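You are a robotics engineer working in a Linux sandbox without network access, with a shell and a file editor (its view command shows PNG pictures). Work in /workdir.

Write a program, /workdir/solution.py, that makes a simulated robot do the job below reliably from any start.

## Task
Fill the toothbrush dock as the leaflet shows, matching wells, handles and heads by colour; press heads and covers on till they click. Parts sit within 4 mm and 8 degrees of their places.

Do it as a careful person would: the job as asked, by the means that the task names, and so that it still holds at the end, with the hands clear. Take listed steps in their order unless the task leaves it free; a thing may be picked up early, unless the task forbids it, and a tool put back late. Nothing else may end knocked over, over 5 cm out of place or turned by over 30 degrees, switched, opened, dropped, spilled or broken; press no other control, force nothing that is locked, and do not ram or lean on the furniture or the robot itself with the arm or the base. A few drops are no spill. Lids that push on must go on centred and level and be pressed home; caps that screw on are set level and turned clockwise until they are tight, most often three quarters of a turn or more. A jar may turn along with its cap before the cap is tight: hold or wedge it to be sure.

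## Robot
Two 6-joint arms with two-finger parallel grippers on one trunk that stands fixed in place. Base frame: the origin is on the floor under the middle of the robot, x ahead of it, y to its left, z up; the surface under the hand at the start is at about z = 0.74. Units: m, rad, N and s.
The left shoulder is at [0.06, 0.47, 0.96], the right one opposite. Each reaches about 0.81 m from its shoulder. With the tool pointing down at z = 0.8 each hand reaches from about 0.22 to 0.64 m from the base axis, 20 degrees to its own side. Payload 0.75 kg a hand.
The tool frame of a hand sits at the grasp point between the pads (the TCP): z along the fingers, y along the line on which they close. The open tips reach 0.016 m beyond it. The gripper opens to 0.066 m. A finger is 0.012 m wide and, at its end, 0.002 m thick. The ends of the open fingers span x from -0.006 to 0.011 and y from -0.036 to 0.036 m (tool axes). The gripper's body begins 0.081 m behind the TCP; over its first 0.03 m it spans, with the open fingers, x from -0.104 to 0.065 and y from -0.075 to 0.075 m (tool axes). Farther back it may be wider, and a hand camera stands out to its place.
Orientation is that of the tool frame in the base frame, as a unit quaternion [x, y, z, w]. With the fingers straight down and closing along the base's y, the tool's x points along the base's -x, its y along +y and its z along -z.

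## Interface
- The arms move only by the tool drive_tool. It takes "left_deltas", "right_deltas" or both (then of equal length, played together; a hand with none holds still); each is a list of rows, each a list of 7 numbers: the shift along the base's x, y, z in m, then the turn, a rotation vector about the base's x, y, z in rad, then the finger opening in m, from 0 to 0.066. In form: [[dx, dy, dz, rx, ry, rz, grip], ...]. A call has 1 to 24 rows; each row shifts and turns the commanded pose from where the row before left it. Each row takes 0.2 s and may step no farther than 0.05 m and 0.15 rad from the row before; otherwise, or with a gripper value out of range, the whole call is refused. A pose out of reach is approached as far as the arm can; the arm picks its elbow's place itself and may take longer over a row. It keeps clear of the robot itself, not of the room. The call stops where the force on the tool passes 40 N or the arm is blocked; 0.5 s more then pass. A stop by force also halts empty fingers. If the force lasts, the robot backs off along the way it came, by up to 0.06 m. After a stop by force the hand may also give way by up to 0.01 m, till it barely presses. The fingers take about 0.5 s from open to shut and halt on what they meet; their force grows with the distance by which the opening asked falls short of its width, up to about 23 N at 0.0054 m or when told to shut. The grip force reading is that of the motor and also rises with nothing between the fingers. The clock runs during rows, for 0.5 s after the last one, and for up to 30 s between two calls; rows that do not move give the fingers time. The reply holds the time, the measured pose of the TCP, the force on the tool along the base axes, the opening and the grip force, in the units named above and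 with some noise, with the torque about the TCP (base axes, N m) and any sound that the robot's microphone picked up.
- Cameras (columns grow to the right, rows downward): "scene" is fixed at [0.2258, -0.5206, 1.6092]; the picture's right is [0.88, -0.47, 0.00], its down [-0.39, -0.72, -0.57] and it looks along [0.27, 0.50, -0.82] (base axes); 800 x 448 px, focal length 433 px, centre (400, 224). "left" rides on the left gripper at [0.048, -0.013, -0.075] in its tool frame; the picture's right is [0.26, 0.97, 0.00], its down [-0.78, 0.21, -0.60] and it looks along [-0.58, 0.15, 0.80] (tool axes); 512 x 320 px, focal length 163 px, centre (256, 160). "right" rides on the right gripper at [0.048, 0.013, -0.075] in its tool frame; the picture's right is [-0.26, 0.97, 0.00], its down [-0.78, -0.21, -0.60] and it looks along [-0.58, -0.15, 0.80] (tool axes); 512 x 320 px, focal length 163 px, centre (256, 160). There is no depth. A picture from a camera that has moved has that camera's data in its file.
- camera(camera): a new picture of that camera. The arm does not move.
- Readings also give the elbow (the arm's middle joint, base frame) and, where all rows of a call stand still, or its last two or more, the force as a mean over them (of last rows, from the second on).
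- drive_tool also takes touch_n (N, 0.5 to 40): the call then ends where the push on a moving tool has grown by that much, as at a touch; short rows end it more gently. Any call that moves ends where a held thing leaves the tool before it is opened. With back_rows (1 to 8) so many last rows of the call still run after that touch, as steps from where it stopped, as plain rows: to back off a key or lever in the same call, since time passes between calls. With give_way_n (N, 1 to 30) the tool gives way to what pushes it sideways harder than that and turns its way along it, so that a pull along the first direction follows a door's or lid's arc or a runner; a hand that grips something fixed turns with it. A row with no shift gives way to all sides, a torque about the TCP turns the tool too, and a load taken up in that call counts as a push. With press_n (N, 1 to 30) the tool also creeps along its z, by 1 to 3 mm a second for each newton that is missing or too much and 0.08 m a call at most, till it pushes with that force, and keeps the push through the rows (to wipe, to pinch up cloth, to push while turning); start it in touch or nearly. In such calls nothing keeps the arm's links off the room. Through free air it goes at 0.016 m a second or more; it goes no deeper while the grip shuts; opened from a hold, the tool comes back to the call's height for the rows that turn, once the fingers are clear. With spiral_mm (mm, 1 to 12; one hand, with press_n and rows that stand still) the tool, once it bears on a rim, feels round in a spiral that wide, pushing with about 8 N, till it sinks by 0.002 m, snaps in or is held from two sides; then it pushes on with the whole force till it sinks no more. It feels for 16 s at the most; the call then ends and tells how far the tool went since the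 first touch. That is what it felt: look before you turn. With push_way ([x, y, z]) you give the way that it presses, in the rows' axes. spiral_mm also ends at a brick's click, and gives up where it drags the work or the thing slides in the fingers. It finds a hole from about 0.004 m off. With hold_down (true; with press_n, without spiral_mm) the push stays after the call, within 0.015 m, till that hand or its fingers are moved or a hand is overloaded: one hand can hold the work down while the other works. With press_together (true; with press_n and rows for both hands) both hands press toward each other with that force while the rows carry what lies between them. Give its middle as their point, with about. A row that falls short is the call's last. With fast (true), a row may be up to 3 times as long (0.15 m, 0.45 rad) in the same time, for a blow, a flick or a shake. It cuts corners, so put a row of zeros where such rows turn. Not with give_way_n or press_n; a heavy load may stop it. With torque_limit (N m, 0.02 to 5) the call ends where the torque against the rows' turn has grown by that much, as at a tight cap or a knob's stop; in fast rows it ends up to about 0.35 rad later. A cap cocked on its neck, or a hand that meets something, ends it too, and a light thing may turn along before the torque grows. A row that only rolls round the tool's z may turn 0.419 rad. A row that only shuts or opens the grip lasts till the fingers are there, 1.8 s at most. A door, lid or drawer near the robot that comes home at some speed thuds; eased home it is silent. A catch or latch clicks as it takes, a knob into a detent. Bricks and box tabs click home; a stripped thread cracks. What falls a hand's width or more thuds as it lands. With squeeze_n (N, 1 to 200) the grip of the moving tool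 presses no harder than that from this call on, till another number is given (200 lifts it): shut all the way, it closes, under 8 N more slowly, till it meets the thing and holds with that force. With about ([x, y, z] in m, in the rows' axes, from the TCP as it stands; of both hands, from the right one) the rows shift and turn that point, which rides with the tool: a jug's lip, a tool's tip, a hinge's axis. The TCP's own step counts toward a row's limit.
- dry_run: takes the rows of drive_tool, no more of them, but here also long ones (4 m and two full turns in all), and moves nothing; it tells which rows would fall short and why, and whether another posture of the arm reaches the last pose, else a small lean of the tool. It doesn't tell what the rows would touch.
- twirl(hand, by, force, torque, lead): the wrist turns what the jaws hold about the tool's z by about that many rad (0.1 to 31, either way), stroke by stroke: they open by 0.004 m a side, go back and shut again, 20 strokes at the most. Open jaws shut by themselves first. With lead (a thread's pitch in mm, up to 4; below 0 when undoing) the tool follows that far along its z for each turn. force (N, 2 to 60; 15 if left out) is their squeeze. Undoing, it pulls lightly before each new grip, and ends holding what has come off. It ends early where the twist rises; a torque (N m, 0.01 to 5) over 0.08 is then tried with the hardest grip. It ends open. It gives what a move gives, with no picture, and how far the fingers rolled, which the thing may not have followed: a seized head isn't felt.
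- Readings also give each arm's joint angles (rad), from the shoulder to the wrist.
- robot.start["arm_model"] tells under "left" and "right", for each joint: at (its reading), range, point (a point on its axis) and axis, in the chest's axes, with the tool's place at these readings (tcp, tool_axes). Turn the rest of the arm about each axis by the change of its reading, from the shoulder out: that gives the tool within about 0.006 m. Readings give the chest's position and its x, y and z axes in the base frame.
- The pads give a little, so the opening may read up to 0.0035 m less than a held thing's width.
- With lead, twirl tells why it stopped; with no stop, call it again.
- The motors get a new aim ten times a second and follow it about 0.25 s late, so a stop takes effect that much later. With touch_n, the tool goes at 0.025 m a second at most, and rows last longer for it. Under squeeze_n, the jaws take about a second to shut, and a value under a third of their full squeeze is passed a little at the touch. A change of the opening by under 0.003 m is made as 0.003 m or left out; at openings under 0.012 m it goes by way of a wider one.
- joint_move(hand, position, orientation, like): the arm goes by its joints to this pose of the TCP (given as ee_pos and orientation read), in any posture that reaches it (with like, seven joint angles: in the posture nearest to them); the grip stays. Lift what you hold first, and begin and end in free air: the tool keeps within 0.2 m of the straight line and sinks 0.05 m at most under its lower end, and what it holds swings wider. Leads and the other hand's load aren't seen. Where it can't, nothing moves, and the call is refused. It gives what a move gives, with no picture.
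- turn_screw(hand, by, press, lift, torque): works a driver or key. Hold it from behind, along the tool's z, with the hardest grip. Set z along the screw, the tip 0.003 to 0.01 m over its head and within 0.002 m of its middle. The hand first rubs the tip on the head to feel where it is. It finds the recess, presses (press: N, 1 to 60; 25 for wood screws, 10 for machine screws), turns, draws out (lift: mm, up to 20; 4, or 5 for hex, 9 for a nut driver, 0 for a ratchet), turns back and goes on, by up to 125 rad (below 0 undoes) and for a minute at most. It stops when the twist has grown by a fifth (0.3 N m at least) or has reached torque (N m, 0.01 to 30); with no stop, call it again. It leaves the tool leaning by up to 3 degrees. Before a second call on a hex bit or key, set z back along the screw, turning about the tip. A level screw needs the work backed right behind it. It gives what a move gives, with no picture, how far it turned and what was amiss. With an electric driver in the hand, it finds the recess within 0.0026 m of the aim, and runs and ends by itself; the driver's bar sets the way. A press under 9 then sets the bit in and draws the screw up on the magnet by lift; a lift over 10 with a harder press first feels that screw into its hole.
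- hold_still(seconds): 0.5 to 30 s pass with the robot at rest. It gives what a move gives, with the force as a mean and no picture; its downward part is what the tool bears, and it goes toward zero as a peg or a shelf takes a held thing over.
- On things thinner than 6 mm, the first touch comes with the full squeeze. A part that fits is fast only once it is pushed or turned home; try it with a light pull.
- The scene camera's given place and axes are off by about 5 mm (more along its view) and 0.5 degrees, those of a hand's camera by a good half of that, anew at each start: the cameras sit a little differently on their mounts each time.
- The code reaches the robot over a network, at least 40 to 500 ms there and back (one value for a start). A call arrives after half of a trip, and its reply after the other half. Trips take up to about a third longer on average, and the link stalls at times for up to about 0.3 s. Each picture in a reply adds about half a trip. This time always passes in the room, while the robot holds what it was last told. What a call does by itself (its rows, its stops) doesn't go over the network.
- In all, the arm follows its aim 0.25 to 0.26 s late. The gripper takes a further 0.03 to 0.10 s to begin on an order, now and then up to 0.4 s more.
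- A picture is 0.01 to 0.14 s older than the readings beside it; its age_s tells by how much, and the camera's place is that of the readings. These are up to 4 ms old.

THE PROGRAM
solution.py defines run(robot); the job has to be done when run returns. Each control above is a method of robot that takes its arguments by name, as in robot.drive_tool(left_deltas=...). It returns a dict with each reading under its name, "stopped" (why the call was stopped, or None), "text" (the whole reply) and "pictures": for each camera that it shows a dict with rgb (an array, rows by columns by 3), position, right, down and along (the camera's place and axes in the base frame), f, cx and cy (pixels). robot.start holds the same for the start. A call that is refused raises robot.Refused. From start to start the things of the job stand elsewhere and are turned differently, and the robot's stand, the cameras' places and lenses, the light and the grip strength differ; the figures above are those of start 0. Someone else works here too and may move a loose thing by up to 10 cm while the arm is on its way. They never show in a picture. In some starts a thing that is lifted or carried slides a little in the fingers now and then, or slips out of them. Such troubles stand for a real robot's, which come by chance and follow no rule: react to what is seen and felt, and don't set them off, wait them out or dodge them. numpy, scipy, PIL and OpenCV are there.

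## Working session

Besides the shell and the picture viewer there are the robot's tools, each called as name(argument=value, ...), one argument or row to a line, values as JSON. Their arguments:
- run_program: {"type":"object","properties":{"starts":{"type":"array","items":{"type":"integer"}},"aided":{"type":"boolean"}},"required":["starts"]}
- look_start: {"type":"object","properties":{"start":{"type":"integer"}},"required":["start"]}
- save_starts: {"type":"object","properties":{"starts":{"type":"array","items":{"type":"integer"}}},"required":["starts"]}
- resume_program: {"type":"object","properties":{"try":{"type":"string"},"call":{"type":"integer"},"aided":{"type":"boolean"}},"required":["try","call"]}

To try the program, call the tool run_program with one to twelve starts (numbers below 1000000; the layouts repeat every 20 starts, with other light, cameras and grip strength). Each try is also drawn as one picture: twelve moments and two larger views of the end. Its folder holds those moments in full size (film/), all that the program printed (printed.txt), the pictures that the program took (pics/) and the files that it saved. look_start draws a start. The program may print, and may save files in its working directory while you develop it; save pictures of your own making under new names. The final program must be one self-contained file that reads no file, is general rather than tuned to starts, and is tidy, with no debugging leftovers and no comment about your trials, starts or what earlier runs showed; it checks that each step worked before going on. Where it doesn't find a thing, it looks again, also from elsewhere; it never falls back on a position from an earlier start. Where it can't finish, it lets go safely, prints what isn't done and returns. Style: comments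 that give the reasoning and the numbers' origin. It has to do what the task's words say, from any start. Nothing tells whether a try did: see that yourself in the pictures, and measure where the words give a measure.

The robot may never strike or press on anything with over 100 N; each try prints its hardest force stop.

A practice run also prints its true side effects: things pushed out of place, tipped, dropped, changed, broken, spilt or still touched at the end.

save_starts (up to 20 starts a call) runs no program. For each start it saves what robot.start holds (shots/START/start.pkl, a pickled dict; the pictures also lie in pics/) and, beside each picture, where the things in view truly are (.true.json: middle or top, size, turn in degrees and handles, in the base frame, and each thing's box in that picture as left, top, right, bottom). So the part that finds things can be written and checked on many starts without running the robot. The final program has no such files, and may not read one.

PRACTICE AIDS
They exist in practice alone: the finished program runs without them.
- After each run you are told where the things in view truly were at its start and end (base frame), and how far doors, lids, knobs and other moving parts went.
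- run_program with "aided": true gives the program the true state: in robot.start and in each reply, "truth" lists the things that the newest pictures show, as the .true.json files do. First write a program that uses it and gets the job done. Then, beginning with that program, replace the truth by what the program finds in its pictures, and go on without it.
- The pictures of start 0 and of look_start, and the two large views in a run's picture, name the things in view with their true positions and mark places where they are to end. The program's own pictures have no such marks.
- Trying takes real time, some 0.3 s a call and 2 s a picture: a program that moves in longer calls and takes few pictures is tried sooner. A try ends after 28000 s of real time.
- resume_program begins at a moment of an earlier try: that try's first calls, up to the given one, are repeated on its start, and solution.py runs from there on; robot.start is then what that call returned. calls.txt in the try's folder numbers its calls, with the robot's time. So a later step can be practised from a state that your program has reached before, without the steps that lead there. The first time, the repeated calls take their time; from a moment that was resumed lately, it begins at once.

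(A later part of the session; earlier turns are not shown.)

```bash
cd /workdir; cat src/c_vision.py
```

```text
# ---------------------------------------------------------------- pictures

def step(value, softness):
    return 1 / (1 + np.exp(-np.clip(value / softness, -30, 30)))


def tones(rgb):
    """Redness, blueness and brightness as logarithms, so that shade changes only the last."""
    red, green, blue = np.moveaxis(np.log(np.maximum(rgb, 0) + 0.04), -1, 0)
    return red - green, blue - green, (red + green + blue) / 3


# How much a pixel has each look, from its tones relative to the table's grey. The bounds lie midway between the
# measured tones of a look and those of its nearest neighbour (yellow and wood, pink and red, clear and table).
LOOKS = {
    "blue": lambda r, b, light: step(b - r - 0.27, 0.05) * step(b - 0.15, 0.04),
    "pink": lambda r, b, light: step(r - 0.24, 0.04) * step(b + 0.08, 0.04) * step(0.85 - r + b, 0.06),
    "green": lambda r, b, light: step(-r - 0.15, 0.05) * step(-b - 0.15, 0.05),
    "yellow": lambda r, b, light: step(-b - 0.45 - 3 * np.maximum(r - 0.2, 0), 0.06) * step(r + 0.05, 0.05),
    "red": lambda r, b, light: step(r - b - 0.8, 0.06) * step(b + 0.35, 0.05),
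    "wood": lambda r, b, light: step(r - 0.12, 0.04) * step(0.5 - r, 0.04) * step(-b - 0.2, 0.04),
    "white": lambda r, b, light: step(light + 0.7, 0.1) * step(0.3 - np.hypot(r - 0.08, b + 0.05), 0.04),
    "pale": lambda r, b, light: step(light + 1.35, 0.1) * step(0.3 - np.hypot(r - 0.05, b + 0.05), 0.04),
    "bright": lambda r, b, light: step(light - 0.05, 0.07) * step(0.3 - np.hypot(r - 0.08, b + 0.05), 0.04),
    "clear": lambda r, b, light: step(b - r - 0.06, 0.02) * step(0.27 - b + r, 0.05) * step(light + 0.8, 0.1),
    "grey": lambda r, b, light: step(light + 1.05, 0.08) * step(-0.33 - light, 0.04) * step(0.15 - np.hypot(r, b), 0.03),
    "dark": lambda r, b, light: step(-0.6 - light, 0.1) * step(0.3 - np.hypot(r, b), 0.05),
    "black": lambda r, b, light: step(-1.35 - light, 0.1) * step(0.3 - np.hypot(r, b), 0.05),
}
GAMMA = 1.6


def given_pose(picture):
    axes = np.stack([picture["right"], picture["down"], picture["along"]], 1)
    return np.array(picture["position"]), turn(turn_vector(axes))


class View:
    """One picture, with the arms' joints and openings at its time. `position` and `axes` are the camera's pose: at
    first as given, then as the model has it."""

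    def __init__(self, camera, picture, joints, widths, grey=None):
        self.camera, self.joints, self.widths = camera, dict(joints), dict(widths)
        self.rgb, self.focal = picture["rgb"], picture["f"]
        self.centre = np.array([picture["cx"], picture["cy"]]) - 0.5
        self.position, self.axes = self.given = given_pose(picture)
        self.grey = self.table_colour(grey)
        self.image = (self.rgb / self.grey).astype(np.float32)

    def table_colour(self, otherwise):
        """The colour of the lit table top, which takes out the camera's cast and the light's."""
        grid = np.mgrid[0.28:0.68:40j, -0.55:0.55:90j].reshape(2, -1).T
        pixels, seen = self.project(np.c_[grid, np.full(len(grid), TABLE)])
        colours = self.rgb[tuple(pixels[seen].astype(int).T[::-1])].astype(float)
        colours = colours[(colours.min(1) > 0.72 * colours.max(1)) & (colours.min(1) > 55)]
        if len(colours) < 40:
            return np.full(3, 170.0) if otherwise is None else otherwise
        return np.median(colours[colours.sum(1) >= np.percentile(colours.sum(1), 40)], 0)

    def project(self, points, border=0):
        """Pixels of points in the base frame, and whether they lie in the picture."""
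        local = (points - self.position) @ self.axes
        pixels = self.centre + self.focal * local[..., :2] / np.maximum(local[..., 2:], MM)
        size = np.array(self.rgb.shape[1::-1]) - 1
        return pixels, (local[..., 2] > 0.02) & ((pixels >= border) & (pixels <= size - border)).all(-1)

    def gradient(self, points, normals):
        """How far each point's pixel moves along its normal when the point moves along x, y and z."""
        local = (points - self.position) @ self.axes
        sloped = np.c_[normals, -(normals * local[:, :2]).sum(1) / local[:, 2]]
        return sloped @ self.axes.T * self.focal / local[:, 2:]

    def find_edges(self, pixels, normals, looks, reach):
        """Searches `reach` pixels to both sides of each point for a step from its look to something else. Gives the
        offset along the normal, whether a step was found, and whether the robot's black is in the way."""
        offsets = np.arange(-2 * np.ceil(reach.max()) - 7, 2 * np.ceil(reach.max()) + 8) / 2
        line = pixels[:, None] + offsets[:, None] * normals[:, None]
        beside = normals[:, None, ::-1] * [-0.8, 0.8]
        colours = sum(cv2.remap(self.image, (line + k * beside).astype(np.float32), None, cv2.INTER_CUBIC,
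                                borderMode=cv2.BORDER_REPLICATE) for k in (-1, 0, 1)) / 3
        shades = np.array(tones(colours))
        match = np.zeros(colours.shape[:2])
        for look in set(looks):
            match[looks == look] = LOOKS[look](*shades[:, looks == look])
        black = LOOKS["black"](*shades) * (looks != "dark")[:, None]

        def shifted(values, samples):
            return values[:, 5 + samples:len(offsets) - 5 + samples]

        # The lens blurs light, not the picture's gamma-coded values; in those a bright thing would seem swollen.
        light = np.maximum(colours, 0) ** GAMMA
        slope = np.linalg.norm(shifted(light, 1) - shifted(light, -1)
                               + (shifted(light, 2) - shifted(light, -2)) / 2, axis=2)
        inside = np.maximum(shifted(match, -3), shifted(match, -4))
        evidence = inside * (1 - np.minimum(shifted(match, 3), shifted(match, 4)))
        # A clear cover takes on the colour of what lies behind it, but is always bluer than that.
        blue = shades[1] - shades[0]
        bluer = step(shifted(blue, -4) - shifted(blue, 4) - 0.05, 0.015) * step(0.5 - np.abs(shifted(blue, -4)), 0.05)
        # White is told from the table's grey only where it is the brighter.
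        brighter = inside * step(shifted(shades[2], -3) - shifted(shades[2], 4) - 0.12, 0.03)
        evidence = np.where((looks == "white")[:, None], np.maximum(evidence, brighter), evidence)
        contrast = np.linalg.norm([shifted(shade, -3) - shifted(shade, 3) for shade in shades], axis=0)
        evidence = np.where((looks == "pale")[:, None], inside * step(contrast - 0.13, 0.03), evidence)
        evidence = np.where((looks == "clear")[:, None], bluer, evidence) * (1 - shifted(black, 4))
        offsets = offsets[6:-6]
        before, here, after = slope[:, :-2], slope[:, 1:-1], slope[:, 2:]
        near = np.exp(-0.5 * (offsets / reach[:, None]) ** 2) * (np.abs(offsets) <= reach[:, None])
        score = ((here >= before) & (here > after)) * evidence[:, 1:-1] * here ** 0.3 * near
        best = np.arange(len(pixels)), score.argmax(1)
        curve = np.minimum(before[best] - 2 * here[best] + after[best], -1e-9)
        found = (score[best] > 0) & (evidence[:, 1:-1][best] > 0.35)
        middle = black.shape[1] // 2
        blocked = black[:, middle - 4:middle + 5].max(1) > 0.5
        return offsets[best[1]] + found * 0.25 * (before[best] - after[best]) / curve, found, blocked


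# ---------------------------------------------------------------- the model

# Spread of each arm's errors: six joint zeros (the task's 2 to 6 degrees at the tool lie mostly in the wrist), the
# shift and tilt of its foot, and the shift and turn of its camera. Then the scene camera's shift and turn.
ARM_DOUBT = np.r_[0.02, 0.025, 0.025, 0.05, 0.04, 0.05, [4 * MM] * 3, 0.006, 0.006, [3 * MM] * 3, [0.004] * 3]
ERROR_DOUBT = np.r_[ARM_DOUBT, ARM_DOUBT, [7 * MM] * 3, [0.01] * 3]
CAMERA_COLUMNS = {"left": np.arange(17), "right": np.arange(17, 34), "scene": np.arange(34, 40)}
# An edge is found to 0.1 to 0.2 px, but neighbours err alike, so each counts for less. A whole edge may also seem
# swollen by blur, and a whole picture may be off by what the arm crept since it was taken.
EDGE_DOUBT, SWELL_DOUBT = 0.4, 0.25
PICTURE_DOUBT = np.r_[[0.12 * MM] * 3, [0.0005] * 3]


def unseen(fits, due):
    """Whether too little of a thing's outline was found for it to be there. Where a thing is, half or more of the
    points that are due fit; up to a quarter may fit by chance where it is not."""
    return fits < 0.3 * due - 10


def well_seen(fits, due):
    return fits > max(0.4 * due, 25)


class Edges:
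    """The edge points of one view: `local` in the frame of their `owner`, the index of a thing (-1: the fingers), and
    the line in the picture (`normals`, `distance`) that each was found on."""

    def __init__(self, **columns):
        self.__dict__.update(columns)

    def only(self, keep):
        return Edges(**{name: values[keep] for name, values in self.__dict__.items()})


class Model:
    """Extended Kalman filter over the errors of arms and cameras and the poses of the things (six columns each)."""

    def __init__(self):
        self.errors, self.cov, self.things = 0 * ERROR_DOUBT, np.diag(ERROR_DOUBT ** 2), []

    def add(self, thing, doubt):
        thing.columns, thing.doubt = len(self.cov) + np.arange(6), doubt
        self.cov = np.pad(self.cov, (0, 6))
        self.things.append(thing)
        self.loosen(thing, doubt)
        return thing

    def remove(self, thing):
        self.cov = np.delete(np.delete(self.cov, thing.columns, 0), thing.columns, 1)
        self.things.remove(thing)
        for index, other in enumerate(self.things):
            other.columns = len(self.errors) + 6 * index + np.arange(6)

    def loosen(self, thing, doubt):
        """Adds doubt about a thing's shifts and turns, in the frame that its pose is kept in. It turns about its foot
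        or, if it is held, about the pads. Gives the changes of the estimate that the doubts stand for."""
        spread = np.zeros((len(self.cov), 6))
        spread[thing.columns] = twists(PADS - thing.position if thing.hand else np.zeros(3), EYE) * doubt
        self.cov = self.cov + spread @ spread.T
        return spread

    def forget(self, thing, which):
        """Makes some of a thing's six coordinates certain at their present values."""
        self.cov[thing.columns[which]] = self.cov[:, thing.columns[which]] = 0

    def true_chain(self, hand, q):
        """As chain(), but where the arm truly is at these readings."""
        errors = self.errors[CAMERA_COLUMNS[hand]]
        position, axes, points, ways = chain(hand, q + errors[:6])
        tilt = turn([*errors[9:11], 0])
        foot = SHOULDER[hand] + errors[6:9] - tilt @ SHOULDER[hand]
        return foot + position @ tilt.T, tilt @ axes, foot + points @ tilt.T, ways @ tilt.T

    def joints_for(self, hand, position, axes, like=None):
        """The readings at which the tool truly has this pose."""
        errors = self.errors[CAMERA_COLUMNS[hand]]
        tilt = turn([*errors[9:11], 0])
        upright = SHOULDER[hand] + (position - SHOULDER[hand] - errors[6:9]) @ tilt
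        return solve_joints(hand, upright, tilt.T @ axes, like) - errors[:6]

    def tool(self, hand, q):
        """Position, axes and twists (how it moves with each column) of a tool; pose() and aim() give the same."""
        position, axes, points, ways = self.true_chain(hand, q)
        motion = np.zeros((6, len(self.cov)))
        motion[:, CAMERA_COLUMNS[hand][:11]] = np.hstack([np.hstack([np.cross(points, ways), ways]).T,
                                                          twists(SHOULDER[hand], EYE)[:, :5]])
        return position, axes, motion

    def frame(self, hand, joints):
        return self.tool(hand, joints[hand]) if hand else (np.zeros(3), EYE, np.zeros((6, len(self.cov))))

    def pose(self, thing, joints):
        origin, axes, motion = self.frame(thing.hand, joints)
        position = origin + axes @ thing.position
        motion[:, thing.columns] = twists(position, axes)
        return position, axes @ thing.axes, motion

    def aim(self, view):
        """Sets the view's camera pose from the present errors."""
        columns = CAMERA_COLUMNS[view.camera][-6:]
        hand = view.camera if view.camera in SIDE else None
        origin, axes, motion = self.frame(hand, view.joints)
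        offset, mount = camera_mount(hand) if hand else view.given
        view.position = origin + axes @ (offset + self.errors[columns[:3]])
        view.axes = axes @ turn(self.errors[columns[3:]]) @ mount
        motion[:, columns] = twists(view.position, axes)
        return view.position, view.axes, motion

    def hand_over(self, thing, hand, joints):
        """From now on the thing rides with this hand, or with none."""
        position, axes, motion = self.pose(thing, joints)
        origin, frame, carried = self.frame(hand, joints)
        change = np.eye(len(self.cov))
        change[thing.columns] = np.linalg.solve(twists(position, frame), motion - carried)
        self.cov = change @ self.cov @ change.T
        thing.hand, thing.position, thing.axes = hand, (position - origin) @ frame, frame.T @ axes

    def snapshot(self):
        return self.errors, [(thing.position, thing.axes) for thing in self.things]

    def restore(self, snapshot, change):
        self.errors = snapshot[0] + change[:len(self.errors)]
        for thing, (position, axes) in zip(self.things, snapshot[1]):
            thing.position = position + change[thing.columns[:3]]
            thing.axes = turn(change[thing.columns[3:]]) @ axes

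    def poses(self, view):
        """The poses of all things at a view's time, and last that of the tool that the camera rides on."""
        own = view.camera if view.camera in SIDE else None
        return [self.pose(thing, view.joints) for thing in self.things] + [self.frame(own, view.joints)]

    def linearise(self, view, edges):
        """Each edge point's pixel, how it moves along its normal with each column, and how with the camera alone."""
        poses, camera = self.poses(view), self.aim(view)[2]
        points = np.zeros_like(edges.local)
        rows, jitter = np.zeros((len(points), len(self.cov))), np.zeros((len(points), 6))
        for owner in np.unique(edges.owner):
            mine, (position, axes, motion) = edges.owner == owner, poses[owner]
            points[mine] = position + edges.local[mine] @ axes.T
            gradient = view.gradient(points[mine], edges.normals[mine])
            lever = np.c_[gradient, np.cross(points[mine], gradient)]
            rows[mine] = lever @ (motion - camera)
            if owner >= 0 and self.things[owner].hand != view.camera:
                jitter[mine] = lever @ twists(view.position, EYE)
        return view.project(points)[0], rows, jitter

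    def hidden(self, view, points, poses, slack=0.4 * MM):
        """Which points an arm or a thing hides from the view."""
        hidden = np.zeros(len(points), bool)
        for hand in SIDE:
            centres, radii = arm_balls(self, hand, view.joints[hand][None], view.widths[hand])
            hidden |= behind(view.position, points, centres[0], radii)
        for thing, (position, axes, _) in zip(self.things, poses):
            hidden |= thing.solid.hides((view.position - position) @ axes, (points - position) @ axes, slack)
        return hidden

    def expect(self, view, only):
        """The edge points that the view should show, of all things or of those in `only`."""
        self.aim(view)
        poses, pieces = self.poses(view), []
        for owner, (thing, (position, axes, _)) in enumerate(zip(self.things, poses)):
            if only is None or thing in only:
                eye = (view.position - position) @ axes
                pieces += [(owner, edge) for surface in thing.surfaces for edge in surface.outline(eye)]
        if view.widths.get(view.camera, 0) > OPEN - MM:
            pieces += [(-1, edge) for edge in finger_outline(view.widths[view.camera])]
        if not pieces:
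            return None
        counts = [len(edge[0]) for _, edge in pieces]
        owner = np.repeat([index for index, _ in pieces], counts)
        local, tangents, outward = (np.concatenate([edge[k] for _, edge in pieces]) for k in range(3))
        axes = np.array([pose[1] for pose in poses])[owner]
        points = np.array([pose[0] for pose in poses])[owner] + np.einsum("nij,nj->ni", axes, local)
        pixels, seen = view.project(points, border=4)
        along, out = (view.project(points + 0.1 * MM * np.einsum("nij,nj->ni", axes, unit(way)))[0] - pixels
                      for way in (tangents, outward))
        normals = unit(along[:, ::-1] * [-1, 1])
        across = (normals * out).sum(1)
        # An edge is of no use where its samples crowd, or where 5 mm of the thing fill less than 1.5 pixels.
        seen &= (np.abs(across) > 0.03) & (np.linalg.norm(along, axis=1) > 0.02)
        seen[seen] &= ~self.hidden(view, points[seen], poses) | (owner[seen] < 0)
        edges = Edges(owner=owner, local=local, normals=normals * np.sign(across)[:, None],
                      group=np.repeat(np.arange(len(pieces)), counts),
                      looks=np.repeat([edge[3] for _, edge in pieces], counts))
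        return edges.only(seen) if seen.any() else None

    def measure(self, view, cov, limit, only):
        """Seeks each expected edge as far as its doubt goes, within `limit` pixels."""
        edges = self.expect(view, only)
        if edges is not None:
            pixels, rows, _ = self.linearise(view, edges)
            edges.reach = np.clip(2.5 * np.sqrt(np.abs((rows @ cov * rows).sum(1))), 2, limit)
            edges.offset, edges.found, edges.blocked = view.find_edges(pixels, edges.normals, edges.looks, edges.reach)
            edges.distance = (pixels * edges.normals).sum(1) + edges.offset
        return edges

    def measure_all(self, views, cov, limit, only=None):
        measured = [(view, self.measure(view, cov, limit, only)) for view in views]
        return [(view, edges) for view, edges in measured if edges is not None]

    def weigh(self, view, edges, change):
        """What one view's edges add to the normal equations, with its swell and jitter eliminated."""
        pixels, rows, jitter = self.linearise(view, edges)
        miss = edges.distance - (pixels * edges.normals).sum(1)
        scale = np.maximum(edges.reach / 4, EDGE_DOUBT)
        weights = 1 / (scale ** 2 + miss ** 2)
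        nuisance = np.c_[jitter * PICTURE_DOUBT, SWELL_DOUBT * (edges.group[:, None] == np.unique(edges.group))]
        both = np.c_[rows, miss + rows @ change]
        mixed = nuisance.T @ (both * weights[:, None])
        inner = nuisance.T @ (nuisance * weights[:, None]) + np.eye(nuisance.shape[1])
        return both.T @ (both * weights[:, None]) - mixed.T @ np.linalg.solve(inner, mixed)

    def support(self, measured):
        """For each thing, how many of its edge points fit, and how many should have."""
        counts = np.zeros((len(self.things) + 1, 2))
        for _, edges in measured:
            fits = edges.found & (np.abs(edges.offset) < 1)
            np.add.at(counts, edges.owner, np.c_[fits, fits | ~edges.blocked & ~np.isin(edges.looks, ("white", "pale"))])
        return dict(zip(self.things, counts))

    def solve(self, measured, start, change):
        """One Gauss-Newton step from the estimate `start` + `change`. Gives the new change and its covariance."""
        total = np.zeros((len(change) + 1,) * 2)
        for view, edges in measured:
            if len(edges.owner):
                total += self.weigh(view, edges, change)
        cov = np.linalg.solve(np.eye(len(change)) + self.cov @ total[:-1, :-1], self.cov)
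        change = cov @ total[:-1, -1]
        self.restore(start, change)
        return change, (cov + cov.T) / 2

    def fit(self, views, limits, only, start, change):
        """Fits the things to the views from the estimate `start` + `change` on, searching less far in each round. A
        thing whose outline is not found is left as it was and does not sway the rest."""
        self.restore(start, change)
        for limit in (*limits, limits[-1]):
            measured = self.measure_all(views, self.cov, limit, only)
            support = self.support(measured)
            doubted = [index for index, (fits, due) in enumerate(support.values())
                       if limit == limits[-1] and fits < max(0.25 * due, 4)]
            measured = [(view, edges.only(edges.found & ~np.isin(edges.owner, doubted))) for view, edges in measured]
            for _ in range(2):
                change, cov = self.solve(measured, start, change)
        return support, change, cov

    def update(self, views, limits, only=None, afresh=False):
        """Takes the views into the estimate and returns the support of each thing. With `afresh` all that earlier
        fits have told is dropped, except as a place to start from, so that no view counts twice."""
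        start, change = self.snapshot(), np.zeros(len(self.cov))
        if afresh:
            change[:len(ERROR_DOUBT)] = self.errors
            start = 0 * ERROR_DOUBT, start[1]
            self.cov = np.diag(np.concatenate([ERROR_DOUBT, *(thing.doubt for thing in self.things)]) ** 2)
        support, _, self.cov = self.fit(views, limits, only, start, change)
        for view in views:
            self.aim(view)
        return support

    def worst_fit(self, views):
        """The share of the outlines that fit, in the view where it is least; one that shows little has no say."""
        counts = [sum(self.support([pair]).values()) for pair in self.measure_all(views, self.cov, 2)]
        return min((fits + 30) / (due + 30) for fits, due in counts)

    def calibrate(self, views):
        """Fits arms and cameras afresh. Errors that cancel in most postures may leave one view some 10 pixels off, so
        the search goes that far, and twice. The faint covers would only mislead it."""
        for _ in range(2):
            self.update(views, (20, 14, 9, 5, 3, 2), [thing for thing in self.things if thing.kind != "cover"], True)

    def pursue(self, views, thing, doubt, rng, rounds=5):
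        """As update(), for one part that may have moved farther than an edge can be told from its neighbours: the
        fit starts from several poses. One away from the expected pose has to be clearly better to be believed. A held
        part may also have swung far round between the pads; that is tried where nothing near fits well."""
        spread, start, best = self.loosen(thing, doubt), self.snapshot(), None
        guesses = [(size, 0) for size in np.repeat([0, 1, 2], [1, 6, 8])]
        guesses += [(0, way * swung) for swung in np.arange(10, 80, 7) * DEG for way in (1, -1) if thing.hand]
        for attempt, (size, swung) in enumerate(guesses):
            self.restore(start, 0 * spread[:, 0])
            if swung:
                thing.position, thing.axes = PADS + about(1, swung) @ (thing.position - PADS), about(1, swung) @ thing.axes
            support, _, cov = self.fit(views, (10, 5, 2), [thing], self.snapshot(), spread @ rng.normal(size=6) * size)
            fits, due = support[thing]
            score = fits - 0.3 * due - 5 * size - 15 * bool(swung)
            if best is None or score > best[0] and well_seen(fits, due):
                best = score, (fits, due), self.snapshot(), cov
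            if best[1][0] > max(0.8 - 0.02 * attempt, 0.55) * best[1][1] + 5:
                break
        self.restore(best[2], 0 * spread[:, 0])
        # The expected pose holds each fit back, so a part that has turned far is followed on from where it is now.
        if angle_between(start[1][self.things.index(thing)][1][:, 2], thing.axes[:, 2]) > 3 * DEG and rounds:
            return self.pursue(views, thing, doubt, rng, rounds - 1)
        self.cov = best[3]
        return best[1]
```

```bash
cd /workdir; sed -n 1,330p src/g_job.py
```

```text
# ---------------------------------------------------------------- the job

# Poses of the right hand (x, y, z, heading and tilt in degrees; the left one mirrors them) from which the two cameras
# see the whole table from several sides, and the pose in which it waits.
SURVEY = ((0.33, -0.39, 0.99, 80, -5), (0.36, -0.57, 0.99, 80, 15), (0.59, -0.51, 1.0, 110, 5), (0.57, -0.37, 0.99, 110, -5),
          (0.52, -0.26, 0.99, 80, -5), (0.44, -0.1, 0.99, 35, -5), (0.47, -0.14, 0.99, -50, -5), (0.3, -0.15, 1.0, 10, 40))
PARK = (0.27, -0.5, 1.05, 0, 10)
# The leaflet's steps, with the colours that each needs.
STEPS = {"handle": COLOURS, "head": COLOURS, "cover": (None,) * 4, "pump": (None,)}
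PATIENCE = 5
# With arms and cameras rightly fitted, half or more of the outlines fit in every view; with a wrong fit far fewer do.
AGREEMENT = 0.42
# A well this far from both shoulders is reached only by the stretched arm, straight along the dock; the dock is then
# pulled by this way. The shut fingers have this much play in a well, and under load their taper rides up this far.
FAR_WELL, PULL, HOOK_PLAY, HOOK_RISE = 0.735, 0.048, 10 * MM, 6 * MM
# A cover with one end on a board slopes by 8 in 84 mm; one that lies flat may seem to slope by a third of that.
SLOPING = 0.055
# How far things may be from where they were last seen: any thing, one that was touched, one that stands in the dock
# and was touched or was knocked, and one in the fingers (tool axes), which the pads centre but let slide and pivot.
DRIFT = np.array([0.3 * MM, 0.3 * MM, 0, 0, 0, 0.002])
TOUCHED = np.r_[[3 * MM] * 3, [0.03] * 3]
NUDGED = np.array([MM, MM, 0, 0, 0, 0.003])
TILTED = np.array([MM, MM, 0, 0.05, 0.05, 0])
IN_HAND = np.array([1.5 * MM, 0, 1.5 * MM, 0, 0.05, 0])


def stance(hand, x, y, z, heading, tilt):
    return solve_joints(hand, np.array([x, y * SIDE[hand], z]), tool_axes(heading * SIDE[hand] * DEG, tilt * DEG))


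def from_shoulder(point):
    return min((point - shoulder for shoulder in SHOULDER.values()), key=np.linalg.norm)


class Job:
    def __init__(self, robot):
        self.rig, self.model, self.rng = Rig(robot), Model(), np.random.default_rng(0)
        self.mishaps, self.dock_drawn, self.failures = 0, False, (Trouble, robot.Refused)

    def things(self, kind):
        return [thing for thing in self.model.things if thing.kind == kind]

    def held(self, hand):
        return next((thing for thing in self.model.things if thing.hand == hand), None)

    def pose(self, thing):
        """Foot and axis of a part in the base frame."""
        position, axes, _ = self.model.pose(thing, self.rig.joints)
        return position, axes[:, 2]

    def tool(self, hand):
        return self.model.true_chain(hand, self.rig.joints[hand])[:2]

    def open_seats(self, kind):
        if kind in SEAT_HEIGHT:
            # A cover shuts its handle off, so it has to wait for the head.
            handles = [part for part in self.things("handle") if part.seat] if kind == "head" else [
                head.seat.carrier for head in self.things("head") if head.seat]
            seats = [Seat(kind, handle.colour if kind == "head" else None, handle) for handle in handles]
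        else:
            seats = [Seat(kind, colour, dock) for dock in self.things("dock") for colour in STEPS[kind]]
        return [seat for seat in seats if all(part.seat != seat for part in self.things(kind))]

    def sits(self, part, seat):
        """Whether the part is home: within the task's 4 mm and 8 degrees, less what the pictures may be off."""
        (foot, way), (position, axis) = seat.pose(), self.pose(part)
        misses = position - foot + np.outer([0, part.length / 2], axis - way)
        return np.linalg.norm(misses, axis=1).max() < 3.5 * MM and angle_between(axis, way) < 6 * DEG

    def in_wells(self):
        return [part for part in self.model.things if part.seat and part.kind not in SEAT_HEIGHT]

    def carry_along(self):
        """What has clicked onto a handle goes where that goes."""
        for part in self.model.things:
            if part.seat and part.kind in SEAT_HEIGHT:
                part.position, part.axes = part.seat.pose()[0], part.seat.carrier.axes

    # ------------------------------------------------------------ moving

    def in_the_way(self, hand, postures):
        """Whether the other arm is too near to this one at any of the postures."""
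        world = World(self.model, hand, [self.rig.joints[OTHER[hand]]])
        return world.apart(*arm_balls(self.model, hand, np.array(postures), OPEN, self.held(hand))).min() < MARGIN

    def travel(self, hand, goal, insist=True):
        """Goes through free air to a posture. The other arm is parked if there is no way past it, and a move that
        falls short with nothing touched, as one through the straight wrist may, is taken up from where it ended."""
        rig = self.rig
        for _ in range(4):
            if hand in rig.adrift:
                rig.anchor(hand, rig.joints[hand])
            world = World(self.model, hand, [rig.joints[OTHER[hand]]])
            path = not self.in_the_way(hand, [goal]) and world.route(rig.joints[hand], goal, rig.widths[hand],
                                                                     self.held(hand), self.rng)
            if path and rig.follow(hand, path):
                return
            if not path and insist:
                self.travel(OTHER[hand], stance(OTHER[hand], *PARK), False)
        raise Trouble(f"the {hand} hand finds no free way")

    def park(self, hand):
        self.travel(hand, stance(hand, *PARK))

    def line(self, hand, position, axes, stride):
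        """The postures on the straight way to a true pose of the tool, at most `stride` apart."""
        start, turned = self.tool(hand)
        shares = np.linspace(0, 1, int(np.linalg.norm(position - start) / stride) + 2)[1:, None]
        path = self.model.joints_for(hand, start + shares * (position - start),
                                     turn(shares * turn_vector(axes @ turned.T)) @ turned, self.rig.joints[hand])
        if not ((path > JOINT_LOW) & (path < JOINT_HIGH)).all():
            raise Trouble(f"the {hand} hand cannot reach")
        return path

    def slide(self, hand, position, axes, stride=12 * MM, learn=False):
        self.rig.glide(hand, self.line(hand, position, axes, stride), learn=learn)

    def shift(self, hand, vector, stride=12 * MM):
        position, axes = self.tool(hand)
        self.slide(hand, position + vector, axes, stride)

    def settle(self, hand, hold, foot, way, tolerance):
        """Brings the hand to where a part so held has this pose. Every new command ends about 1 mm off at random, so
        it tries till the miss across the part's axis is within the tolerance, which eases as it goes."""
        goal = hold.aligned(self.tool(hand)[1], foot, way)
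        for ease in np.linspace(1, 3, 14):
            position, axes = self.tool(hand)
            miss = position + axes @ hold.feet[0] - foot
            dbg('    settle', miss * 1e3)  #dev
            if (np.linalg.norm(np.cross(miss, way)) < tolerance * ease and abs(miss @ way) < 2 * MM * ease
                    and angle_between(axes @ hold.ways[0], way) < DEG * ease):
                return
            self.slide(hand, *goal, learn=True)
        raise Trouble(f"the {hand} hand does not get to its place")

    # ------------------------------------------------------------ looking

    def tour(self):
        """Pictures of the whole table. After a mishap they are taken from somewhat different places."""
        for hand in SIDE:
            self.park(hand)
        views = self.rig.look("scene")
        for hand in SIDE:
            for pose in SURVEY:
                pose = pose + min(self.mishaps, 2) * self.rng.uniform(-1, 1, 5) * [0.015, 0.02, 0, 10, 5]
                postures = np.array([stance(hand, *(pose + [0, 0, rise, 0, 0])) for rise in (0, 0.04, 0.08, 0.12)])
                gaps = World(self.model, hand).clearance(postures, OPEN, self.held(hand))
                postures = postures[(gaps > 1.5 * MARGIN) & np.isfinite(strain(postures))]
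                if len(postures):
                    self.travel(hand, postures[0])
                    views += self.rig.look(hand)
            self.park(hand)
        return views

    def missing(self, kind):
        """The colours in which parts of this kind have not been found."""
        found = collections.Counter(part.colour for part in self.things(kind))
        return list((collections.Counter(STEPS[kind]) - found).elements())

    def survey(self):
        """Looks at the whole table, forgets what is not where it was, and seeks all that is missing. At first, and
        whenever the views disagree, the errors of arms and cameras are fitted afresh as more things are known."""
        model, views = self.model, self.tour()
        self.views = views  #dev
        first = not model.things
        if not first:
            self.revise(views)
        elif not find_dock(model, views):
            raise Trouble("the dock is not in sight")
        afresh = first or model.worst_fit(views) < AGREEMENT
        search = Search(model, views)
        search.find_boards()
        # The large and coloured things come first: they refine the cameras, and hide no more of the rest.
        for kinds in (["handle"], ["pump", "head"], ["cover"]):
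            if afresh:
                model.calibrate(views)
            for kind in kinds:
                for colour in self.missing(kind):
                    search.find_part(kind, colour)
        if afresh:
            model.update(views, (4, 3, 2), afresh=True)
        say('  worst fit %.2f' % model.worst_fit(views), 'afresh', afresh)  #dev
        if first and self.mishaps < 2 and model.worst_fit(views) < AGREEMENT:
            self.model = Model()
            raise Trouble("the pictures do not agree")
        for board in self.things("board"):
            spots = np.reshape([(head.position - board.position) @ board.axes for head in self.things("head")], (-1, 3))
            across = spots[(np.abs(spots) < [0.1, 0.065, 0.02]).all(1), 1]
            if len(across) and not len(board.pegs):
                board.pegs = PEGS * [1, -np.sign(across.mean()), 1, 1]
        for kind in STEPS:
            for seat, part in itertools.product(self.open_seats(kind), self.things(kind)):
                if part.colour == seat.colour and not part.hand and not part.seat and self.sits(part, seat):
                    part.seat = seat
        say('survey t %.0f' % self.rig.reply['t'], len(model.things), 'things; missing', [(k, c) for k in STEPS for c in self.missing(k)])  #dev

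    def revise(self, views):
        """Fits the known things to a new tour, and forgets those that are not found."""
        model = self.model
        for thing in model.things:
            model.loosen(thing, IN_HAND if thing.hand else NUDGED if thing.seat or thing.kind in BOXES else TOUCHED)
        dock = self.things("dock")[0]
        if dock.lost or unseen(*model.support(model.measure_all(views, model.cov, 2))[dock]):
            Search(model, views).follow_dock(dock, [part for part in model.things if part.seat])
            dock.lost = False
        support = model.update(views, (6, 3, 2))
        for part in self.in_wells():
            if support[part][0] < 0.5 * support[part][1]:
                support[part] = model.pursue(views, part, TILTED, self.rng)
                say('  pursued', part, support[part], 'tilt %.1f' % (angle_between(part.axes[:, 2], UP) / DEG))  #dev
        self.carry_along()
        dbg('revise', *[f'{thing} {support[thing].astype(int)}' for thing in model.things])  #dev
        for thing in list(model.things):
            if thing.seat and thing.seat.carrier is not dock:
                gone = thing.seat.carrier not in model.things
            else:
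                gone = thing is not dock and not thing.hand and (thing.lost or support[thing][0] < 0.3 * support[thing][1] + 5)
            if gone:
                say('  gone', thing)  #dev
                model.remove(thing)

    def inspect(self, *things):
        """Fits all things to new pictures and gives their support. These ones, and all loose parts, must not be
        missing where they should show."""
        model = self.model
        resting = [thing for thing in model.things if not thing.hand]
        for thing in resting:
            model.loosen(thing, DRIFT)
        views = self.rig.look(*SIDE, "scene")
        support = model.update(views, (10, 5, 2), only=resting)
        for part in filter(None, map(self.held, SIDE)):
            support[part] = model.pursue(views, part, IN_HAND, self.rng)
        self.views = views  #dev
        say('  look', *[f'{thing} {np.int_(support[thing])}' for thing in things], '| low:', *[f'{thing} {np.int_(s)}' for thing, s in support.items() if s[0] < 0.35 * s[1] and s[1] > 15])  #dev
        self.check(*things)  #dev
        for thing in model.things:
            if (thing in things or thing.kind in PROFILES and not thing.seat) and unseen(*support[thing]):
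                self.lose(thing)
        return support

    def look_closely(self, part, *others):
        """From near by, more than half of a part's outline fits. A little less will do once it was sought anew."""
        fits, due = self.inspect(part, *others)[part]
        if fits < max((0.5 - 0.03 * self.mishaps) * due, 25):
            self.lose(part)

    def lose(self, thing):
        """The thing is then sought anew in the next survey; till then it still counts as something in the way."""
        thing.lost = not thing.hand and not thing.seat
        raise Trouble(f"the {thing} is not where it was")

    def watch(self, hand, points, postures):
        """Puts the idle hand where it sees the points from the side and is clear of the other's postures."""
        worker = OTHER[hand]
        axes = self.model.true_chain(worker, postures[-1])[1]
        q = viewpoint(World(self.model, hand, [self.rig.joints[worker], *postures]), self.rig.joints[hand], points,
                      arm_balls(self.model, worker, postures[-1][None], 0.03), axes[:, 2] - axes[:, 0])
        self.travel(hand, stance(hand, *PARK) if q is None else q)

    # ------------------------------------------------------------ handling

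    def grips(self, hand, part):
        """Whether the opening fits the part, whose thinnest stretch worth holding has half its full width."""
        return part.radius - MM < self.rig.widths[hand] < 2 * part.radius + 2 * MM

    def grasp(self, part, plan):
        """Shuts the fingers on the part; gives False, having touched nothing, if the plan no longer fits its pose."""
        rig, model, hand, hold = self.rig, self.model, plan.hand, plan.hold
        position, axes = model.true_chain(hand, plan.here)[:2]
        before = model.joints_for(hand, position - STAND_OFF * axes[:, 2], axes, plan.here)
        if self.in_the_way(hand, [plan.here]):
            self.park(OTHER[hand])
        self.travel(hand, before)
        model.loosen(part, TOUCHED * ([1, 1, 0.1, 0.1, 0.1, 0] if part.axes[2, 2] > 0.95 else [1, 1, 0.2, 0.5, 0.5, 2]))
        self.look_closely(part)
        goal = hold.aligned(axes, *self.pose(part))
        if np.linalg.norm(goal[0] - position) > 6 * MM or angle_between(goal[1][:, 1], axes[:, 1]) > 8 * DEG:
            return False
        rig.fingers(hand, hold.widths(part)[0] + 2 * TAKING_GAP)
        self.slide(hand, *goal)
        self.settle(hand, hold, *self.pose(part), 1.2 * MM)
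        rig.fingers(hand, 0)
        say('  width %.1f' % (rig.widths[hand] * 1e3))  #dev
        if not self.grips(hand, part):
            self.let_go(hand, part)
            model.remove(part)
            raise Trouble(f"the {part} is not in the fingers")
        model.hand_over(part, hand, rig.joints)
        # The pads centre the part and turn it square to them.
        part.position[1] = 0
        part.axes = frame_along(unit(part.axes[:, 2] * [1, 0, 1]))
        model.forget(part, slice(None))
        model.loosen(part, [MM, 0.4 * MM, MM, 0.015, 0.02, 0.015])
        return True

    def lift(self, part):
        """A sloping part that rests against this one would drop and roll far. So this one is first drawn slowly
        aside, by the 2 cm that the other needs to come down from a board."""
        hand, (foot, way) = part.hand, self.pose(part)
        for other in self.model.things:
            if other.kind in PROFILES and not other.hand and SLOPING < abs(other.axes[2, 2]) < 0.5:
                spine = other.position + np.outer(np.linspace(0, other.length, 20), other.axes[:, 2]) - foot
                gap = min(np.outer(np.clip(spine @ way, 0, part.length), way) - spine, key=np.linalg.norm)
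                if np.linalg.norm(gap) < part.radius + other.radius + 3 * MM:
                    position, axes = self.tool(hand)
                    path = self.line(hand, position + 0.02 * unit(gap * [1, 1, 0]) + 2 * MM * UP, axes, MM)
                    gaps = World(self.model, hand, ignore=[other]).clearance(path, self.rig.widths[hand], part)
                    say('  ease', gap * 1e3, gaps[[0, -1]] * 1e3, gaps.min() * 1e3)  #dev
                    if gaps.min() > min(gaps[0] - MM, 0):
                        self.rig.glide(hand, path, learn=False)
                    break
        self.shift(hand, LIFT * UP, 8 * MM)

    def let_go(self, hand, part):
        rig = self.rig
        rig.push(hand, rig.joints[hand], 0 * UP)
        # The opening reads about 1.5 mm less than the width of what is held.
        rig.fingers(hand, rig.widths[hand] + 1.5 * MM + 2 * LEAVING_GAP if part.hand else 2 * (part.radius + TAKING_GAP))
        if part.hand:
            self.model.hand_over(part, None, rig.joints)
            self.model.loosen(part, TOUCHED)
        self.shift(hand, -STAND_OFF * self.tool(hand)[1][:, 2])
        rig.fingers(hand, OPEN)

    def carry(self, part, plan, foot, way, lowest, height):
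        """Brings the held part to `height` over a pose; the other hand watches it and what lies below, to `lowest`."""
        model, hand = self.model, plan.hand
        axes = model.true_chain(hand, plan.there)[1]
        over = model.joints_for(hand, *plan.hold.aligned(axes, foot + height * UP, way), plan.there)
        sight = OTHER[hand], foot + np.outer(np.linspace(lowest, height + 0.055, 6), UP)
```

```bash
cd /workdir; sed -n 331,600p src/g_job.py; cat src/h_run.py
```

```text
        self.watch(*sight, [*np.linspace(self.rig.joints[hand], over, 4)[1:-1], plan.there, over])
        watching = self.rig.command[OTHER[hand]]
        self.travel(hand, over)
        if self.rig.command[OTHER[hand]] is not watching:
            self.watch(*sight, [plan.there, over])

    def look_in_hand(self, part, *others):
        if not self.grips(part.hand, part):
            raise Trouble(f"the {part} has slipped")
        for other in others:
            self.model.loosen(other, NUDGED)
        self.look_closely(part, *others)

    def height(self, part, seat):
        foot, way = seat.pose()
        return (self.pose(part)[0] - foot) @ way

    def lower(self, part, seat, height):
        """Moves the held part to `height` over its seat; tells whether it got there."""
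        foot, way = seat.pose()
        self.slide(part.hand, *Hold.of(part).aligned(self.tool(part.hand)[1], foot + height * way, way), 4 * MM)
        say('  stage %.0f' % (height * 1e3), (self.pose(part)[0] - foot) * 1e3, np.array(self.rig.reply[part.hand + '_contact_force']))  #dev
        return self.height(part, seat) < height + 3 * MM

    def insert(self, part, seat, plan):
        """Lines the part up by the pictures and lowers it; where it lands on a rim, it lifts it and starts again.
        Gives False if the part has slid or swung so far in the fingers that it needs a new plan."""
        first, *stages = np.array(STAGES[part.kind]) * MM
        for _ in range(4):
            for _ in range(2):
                self.look_in_hand(part, seat.carrier)
                if not plan.hold.matches(part):
                    return False
                foot, way = seat.pose()
                self.settle(part.hand, Hold.of(part), foot + first * way, way, 0.8 * MM)
            # A stage may also be missed by the arm's own scatter, so each gets a second command.
            if all(self.lower(part, seat, height) or self.lower(part, seat, height - MM) for height in stages):
                return True
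            self.lower(part, seat, first + 3 * MM)
        raise Trouble(f"the {part} does not go in")

    def press(self, part, seat):
        """Pushes the part home along its seat's axis: lightly into a well, and harder and harder, up to the 30 N that
        a push fit may need, till a head or cover clicks. Tells whether it did. If the hand sinks past the seat, the
        part is sliding in the fingers or is not on its handle, and more force would only do harm."""
        rig, hand, (foot, way), clicks = self.rig, part.hand, seat.pose(), self.rig.clicks
        for force in (5, 10, 15, 20, 25, 30) if part.kind in SEAT_HEIGHT else (4,):
            aim = Hold.of(part).aligned(self.tool(hand)[1], foot + self.height(part, seat) * way, way)
            rig.push(hand, self.model.joints_for(hand, *aim, rig.joints[hand]), -force * way)
            say('  push', force, (self.pose(part)[0] - foot) * 1e3, np.array(self.rig.reply[hand + '_contact_force']))  #dev
            if rig.clicks > clicks or self.height(part, seat) < -5 * MM:
                break
        return rig.clicks > clicks or part.kind not in SEAT_HEIGHT

    def fit(self, part, seat, plan):
        rig, hand = self.rig, plan.hand
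        self.carry(part, plan, *seat.pose(), -0.03 if part.kind in SEAT_HEIGHT else WELL_DEPTH + 3 * MM,
                   (STAGES[part.kind][0] + 8) * MM)
        clicks = rig.clicks
        if not self.insert(part, seat, plan):
            return
        for _ in range(3):
            if rig.clicks > clicks or self.press(part, seat):
                break
            rig.push(hand, rig.joints[hand], 0 * UP)
            self.look_in_hand(part, seat.carrier)
            if np.linalg.norm((self.pose(part)[0] - seat.pose()[0])[:2]) > 5 * MM or self.height(part, seat) < -5 * MM:
                raise Trouble(f"the {part} has missed its handle")
        clicked = rig.clicks > clicks
        part.seat = seat if clicked else None
        self.let_go(hand, part)
        self.model.loosen(seat.carrier, NUDGED)
        self.inspect(part, seat.carrier)
        say('  final', (self.pose(part)[0] - seat.pose()[0]) * 1e3, 'tilt %.1f' % (angle_between(self.pose(part)[1], seat.pose()[1]) / DEG), 'clicked', clicked)  #dev
        if not clicked and not self.sits(part, seat):
            raise Trouble(f"the {part} is not home")
        part.seat = seat
        self.mishaps = 0

    def set_aside(self, part, stop, plan):
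        """Stands or lays the held part on the table, unless it needs a new plan."""
        hand, (foot, way) = plan.hand, stop
        self.carry(part, plan, foot, way, 0, LIFT)
        self.look_in_hand(part)
        if plan.hold.matches(part):
            for height in (6 * MM, 0):
                self.slide(hand, *Hold.of(part).aligned(self.tool(hand)[1], foot + height * UP, way), 5 * MM)
            self.rig.push(hand, self.rig.joints[hand], -4 * UP)
            self.let_go(hand, part)
            self.inspect(part)

    def move(self, part, seat, plan, stop):
        say('aside' if stop else 'fit', part, plan.hand, 't %.0f' % self.rig.reply['t'], 'cost %.2f' % plan.cost, 'slant %.0f' % (angle_between(-plan.hold.ways[0], UP) / DEG), plan.hold.feet[0] * 1e3, 'q', plan.there, *((stop[0] * 1e3, stop[1]) if stop else ()))  #dev
        if not part.hand and self.grasp(part, plan):
            self.lift(part)
        if part.hand and stop:
            self.set_aside(part, stop, plan)
        elif part.hand:
            self.fit(part, seat, plan)

    def straighten(self, part):
        """Sets upright what has been knocked askew in its well, without lifting it or what has clicked onto it."""
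        planner = self.planner(part.kind)
        plan = planner.join(planner.taking(part), planner.seating(part.seat))
        say('straighten', part, 'cost %.2f' % plan.cost)  #dev
        if plan.cost < np.inf and self.grasp(part, plan):
            self.settle(plan.hand, Hold.of(part), *part.seat.pose(), MM)
            self.let_go(plan.hand, part)
            self.carry_along()
            self.inspect(part)
            self.carry_along()

    def withdraw(self, hand):
        """Gets a hand out of whatever it was in at a mishap: a held part straight up, empty fingers straight back."""
        part, world = self.held(hand), World(self.model, hand)
        if part and not self.grips(hand, part):
            self.model.remove(part)
        elif part and part.seat:
            self.let_go(hand, part)
        elif part and world.clearance(self.rig.joints[hand][None], self.rig.widths[hand], part)[0] < 0:
            self.shift(hand, STAGES[part.kind][0] * MM * UP, 6 * MM)
        if not self.held(hand) and self.rig.grip[hand] < OPEN:
            if world.clearance(self.rig.joints[hand][None], OPEN)[0] < MARGIN:
                self.shift(hand, -STAND_OFF * self.tool(hand)[1][:, 2])
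            self.rig.fingers(hand, OPEN)

    # ------------------------------------------------------------ the steps of the leaflet

    def planner(self, kind):
        return Planner(self.model, self.rig.joints, kind, self.rng, self.mishaps)

    def put_away(self, part):
        """Brings a part whose turn it is not to a free place on the table, if there is a way."""
        seats = self.open_seats(part.kind) if part.kind == "pump" else []
        for _ in range(4):
            _, plan, stop = self.planner(part.kind).by_stop(part, seats[0] if seats else None)
            if plan:
                self.move(part, None, plan, stop)
            if not part.hand:
                return
        raise Trouble(f"the {part} cannot be put down")

    def make_room(self, kind):
        """Puts away what lies on the dock, and what leans on the board that the parts of this kind stand on: taking
        them jolts the board, and a cover that drops off its edge rolls far enough to leave the table."""
        def on(part, box):
            points = (part.position + part.solid.corners @ part.axes.T - box.position) @ box.axes
            return (np.abs(points[:, :2]) < box.solid.half[:2] - 5 * MM).all(1).any()

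        loose = [part for part in self.model.things if part.kind in PROFILES and not part.seat]
        boards = [board for board in self.things("board")
                  if any(part.kind == kind and part.axes[2, 2] > 0.95 and on(part, board) for part in loose)]
        for box in self.things("dock") + boards:
            # The outermost first, for the others would set it rolling; twice round, since one part may be out of reach
            # till another is gone.
            for part in 2 * sorted(loose, key=lambda part: -abs(np.cross(part.position - box.position, part.axes[:, 2])[2])):
                if SLOPING * (box.kind == "board") <= abs(part.axes[2, 2]) < 0.95 and on(part, box):
                    self.put_away(part)

    def pull_dock(self, well, way, pull):
        """Drags the dock by the shut fingers in an empty well, if there is room and reach for that. It is done only
        once, so that the dock stays within the 5 cm that the task allows."""
        model, dock = self.model, self.things("dock")[0]
        stations = [(0, STAND_OFF), (0, 0), (pull + HOOK_PLAY, HOOK_RISE), (pull, STAND_OFF)]
        spots = well - 5 * MM * UP + np.array(stations) @ [way, UP]
        world = World(model, "left", ignore=[dock, *(part for part in model.things if part.seat)])
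        gaps = [world.distance(dock.position + dock.solid.corners @ dock.axes.T + length * way).min() for length in (0, pull)]
        if self.dock_drawn or gaps[1] < min(gaps[0], 5 * MM) or not (found := hook(model, spots, [dock])):
            return
        hand, before = found[0], dock.position
        along = dock.axes[:, 0]  #dev
        self.travel(hand, found[1])
        self.inspect(dock)
        self.rig.fingers(hand, 0)
        axes = self.tool(hand)[1]
        path = spots + dock.position - before - axes @ PADS
        self.slide(hand, path[1], axes, 6 * MM)
        if np.linalg.norm(self.tool(hand)[0] - path[1]) > 5 * MM:
            raise Trouble("the fingers do not go into the well")
        self.dock_drawn = dock.lost = True
        self.rig.haul(hand, self.line(hand, path[2], axes, 6 * MM))
        self.shift(hand, -HOOK_PLAY * way)
        self.shift(hand, STAND_OFF * UP)
        self.rig.fingers(hand, OPEN)
        self.survey()
        say('  dock moved', (dock.position - before) * 1e3, 'turned %.1f' % (angle_between(dock.axes[:, 0], along) / DEG))  #dev

    def shift_dock(self):
        """Moves the dock a little where its place would keep the job from being done."""
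        dock = self.things("dock")[0]
        wells = sorted((seat.pose()[0] + WELL_DEPTH * UP for seat in self.open_seats("handle") + self.open_seats("pump")),
                       key=lambda well: np.linalg.norm(from_shoulder(well)))
        # A far well cannot be reached past the brushes in the nearer ones. So the dock is pulled nearer and more
        # across the arm's way while it is empty: its middle moves by about 4 cm, and it turns by about 10 degrees.
        if len(wells) == len(WELLS):
            reach, along = from_shoulder(wells[-1]), unit(wells[-1] - wells[0])
            if np.hypot(*reach[:2]) > FAR_WELL and along[0] > 0.7:
                for slant, pull in ((45, PULL), (0, 0.8 * PULL)):
                    self.pull_dock(wells[0], -about(2, slant * DEG * np.sign(np.cross(reach, along)[2])) @ along, pull)
        # No finger fits between the dock and a part that lies along it, so the dock is pulled straight away from it.
        for part in [part for part in self.model.things if part.kind in PROFILES and abs(part.axes[2, 2]) < 0.2]:
            middle = part.position + part.length / 2 * part.axes[:, 2]
            local = (middle - dock.position) @ dock.axes * [1, 1, 0]
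            away = dock.axes @ (local.clip(-dock.solid.half, dock.solid.half) - local)
            if 0 < np.linalg.norm(away) < part.radius + 8 * MM and self.planner(part.kind).hardship(part) > 2 * EASY:
                for well in wells:
                    if abs(np.cross(well - middle, unit(away))[2]) < 0.06:
                        self.pull_dock(well, unit(away), PULL / 2)

    def step(self, kind):
        """Fits all parts of one kind. A part takes one move, or two with a stop; the rest is for surprises."""
        for _ in range(4 * len(STEPS[kind]) + 2):
            seats, held = self.open_seats(kind), [part for part in self.model.things if part.hand]
            if not seats:
                return
            if held and held[0].kind != kind:
                self.put_away(held[0])
                continue
            move = self.planner(kind).next_move(seats, held or [part for part in self.things(kind) if not part.seat])
            if not move:
                break
            self.move(*move)
        raise Trouble(f"a {kind} is missing or out of reach")

    def work(self):
        """Takes the steps in their order. After a mishap, and once more when all seems done, it looks at the whole
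        table and goes on from what it finds there; a step that has failed PATIENCE times in a row is left undone."""
        steps = list(STEPS)
        for _ in range(len(STEPS) * PATIENCE + 10):
            kind = steps[0]
            try:
                for hand in SIDE:
                    with contextlib.suppress(*self.failures):
                        self.withdraw(hand)
                self.survey()
                if self.mishaps < 2 and any(map(self.missing, steps)):
                    raise Trouble("not all parts are in sight")
                for part in self.in_wells():
                    if not self.sits(part, part.seat) and not any(map(self.held, SIDE)):
                        self.straighten(part)
                if not any(map(self.open_seats, steps)):
                    return
                for kind in steps:
                    if not any(map(self.held, SIDE)):
                        self.make_room(kind)
                        self.shift_dock()
                    self.step(kind)
            except self.failures as trouble:
                print(f"looking again, since {trouble}")
                dbg(f"TROUBLE {trouble}")  #dev
                self.mishaps += 1
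                if self.mishaps >= PATIENCE:
                    steps.remove(kind)
                    self.mishaps = 0
                if not steps:
                    return

    def finish(self):
        """Puts down what is still held, takes the hands away, and tells what is not done."""
        for hand in SIDE:
            for _ in range(3):
                with contextlib.suppress(*self.failures):
                    self.withdraw(hand)
                    if self.held(hand):
                        self.put_away(self.held(hand))
                    self.park(hand)
                    break
        undone = [f"{count} x {kind}" for kind in STEPS
                  for count in [len(STEPS[kind]) - sum(bool(part.seat) for part in self.things(kind))] if count]
        print("not done: " + ", ".join(undone) if undone else "the dock is filled")
def run(robot):
    job = Job(robot)
    job.work()
    job.finish()
```

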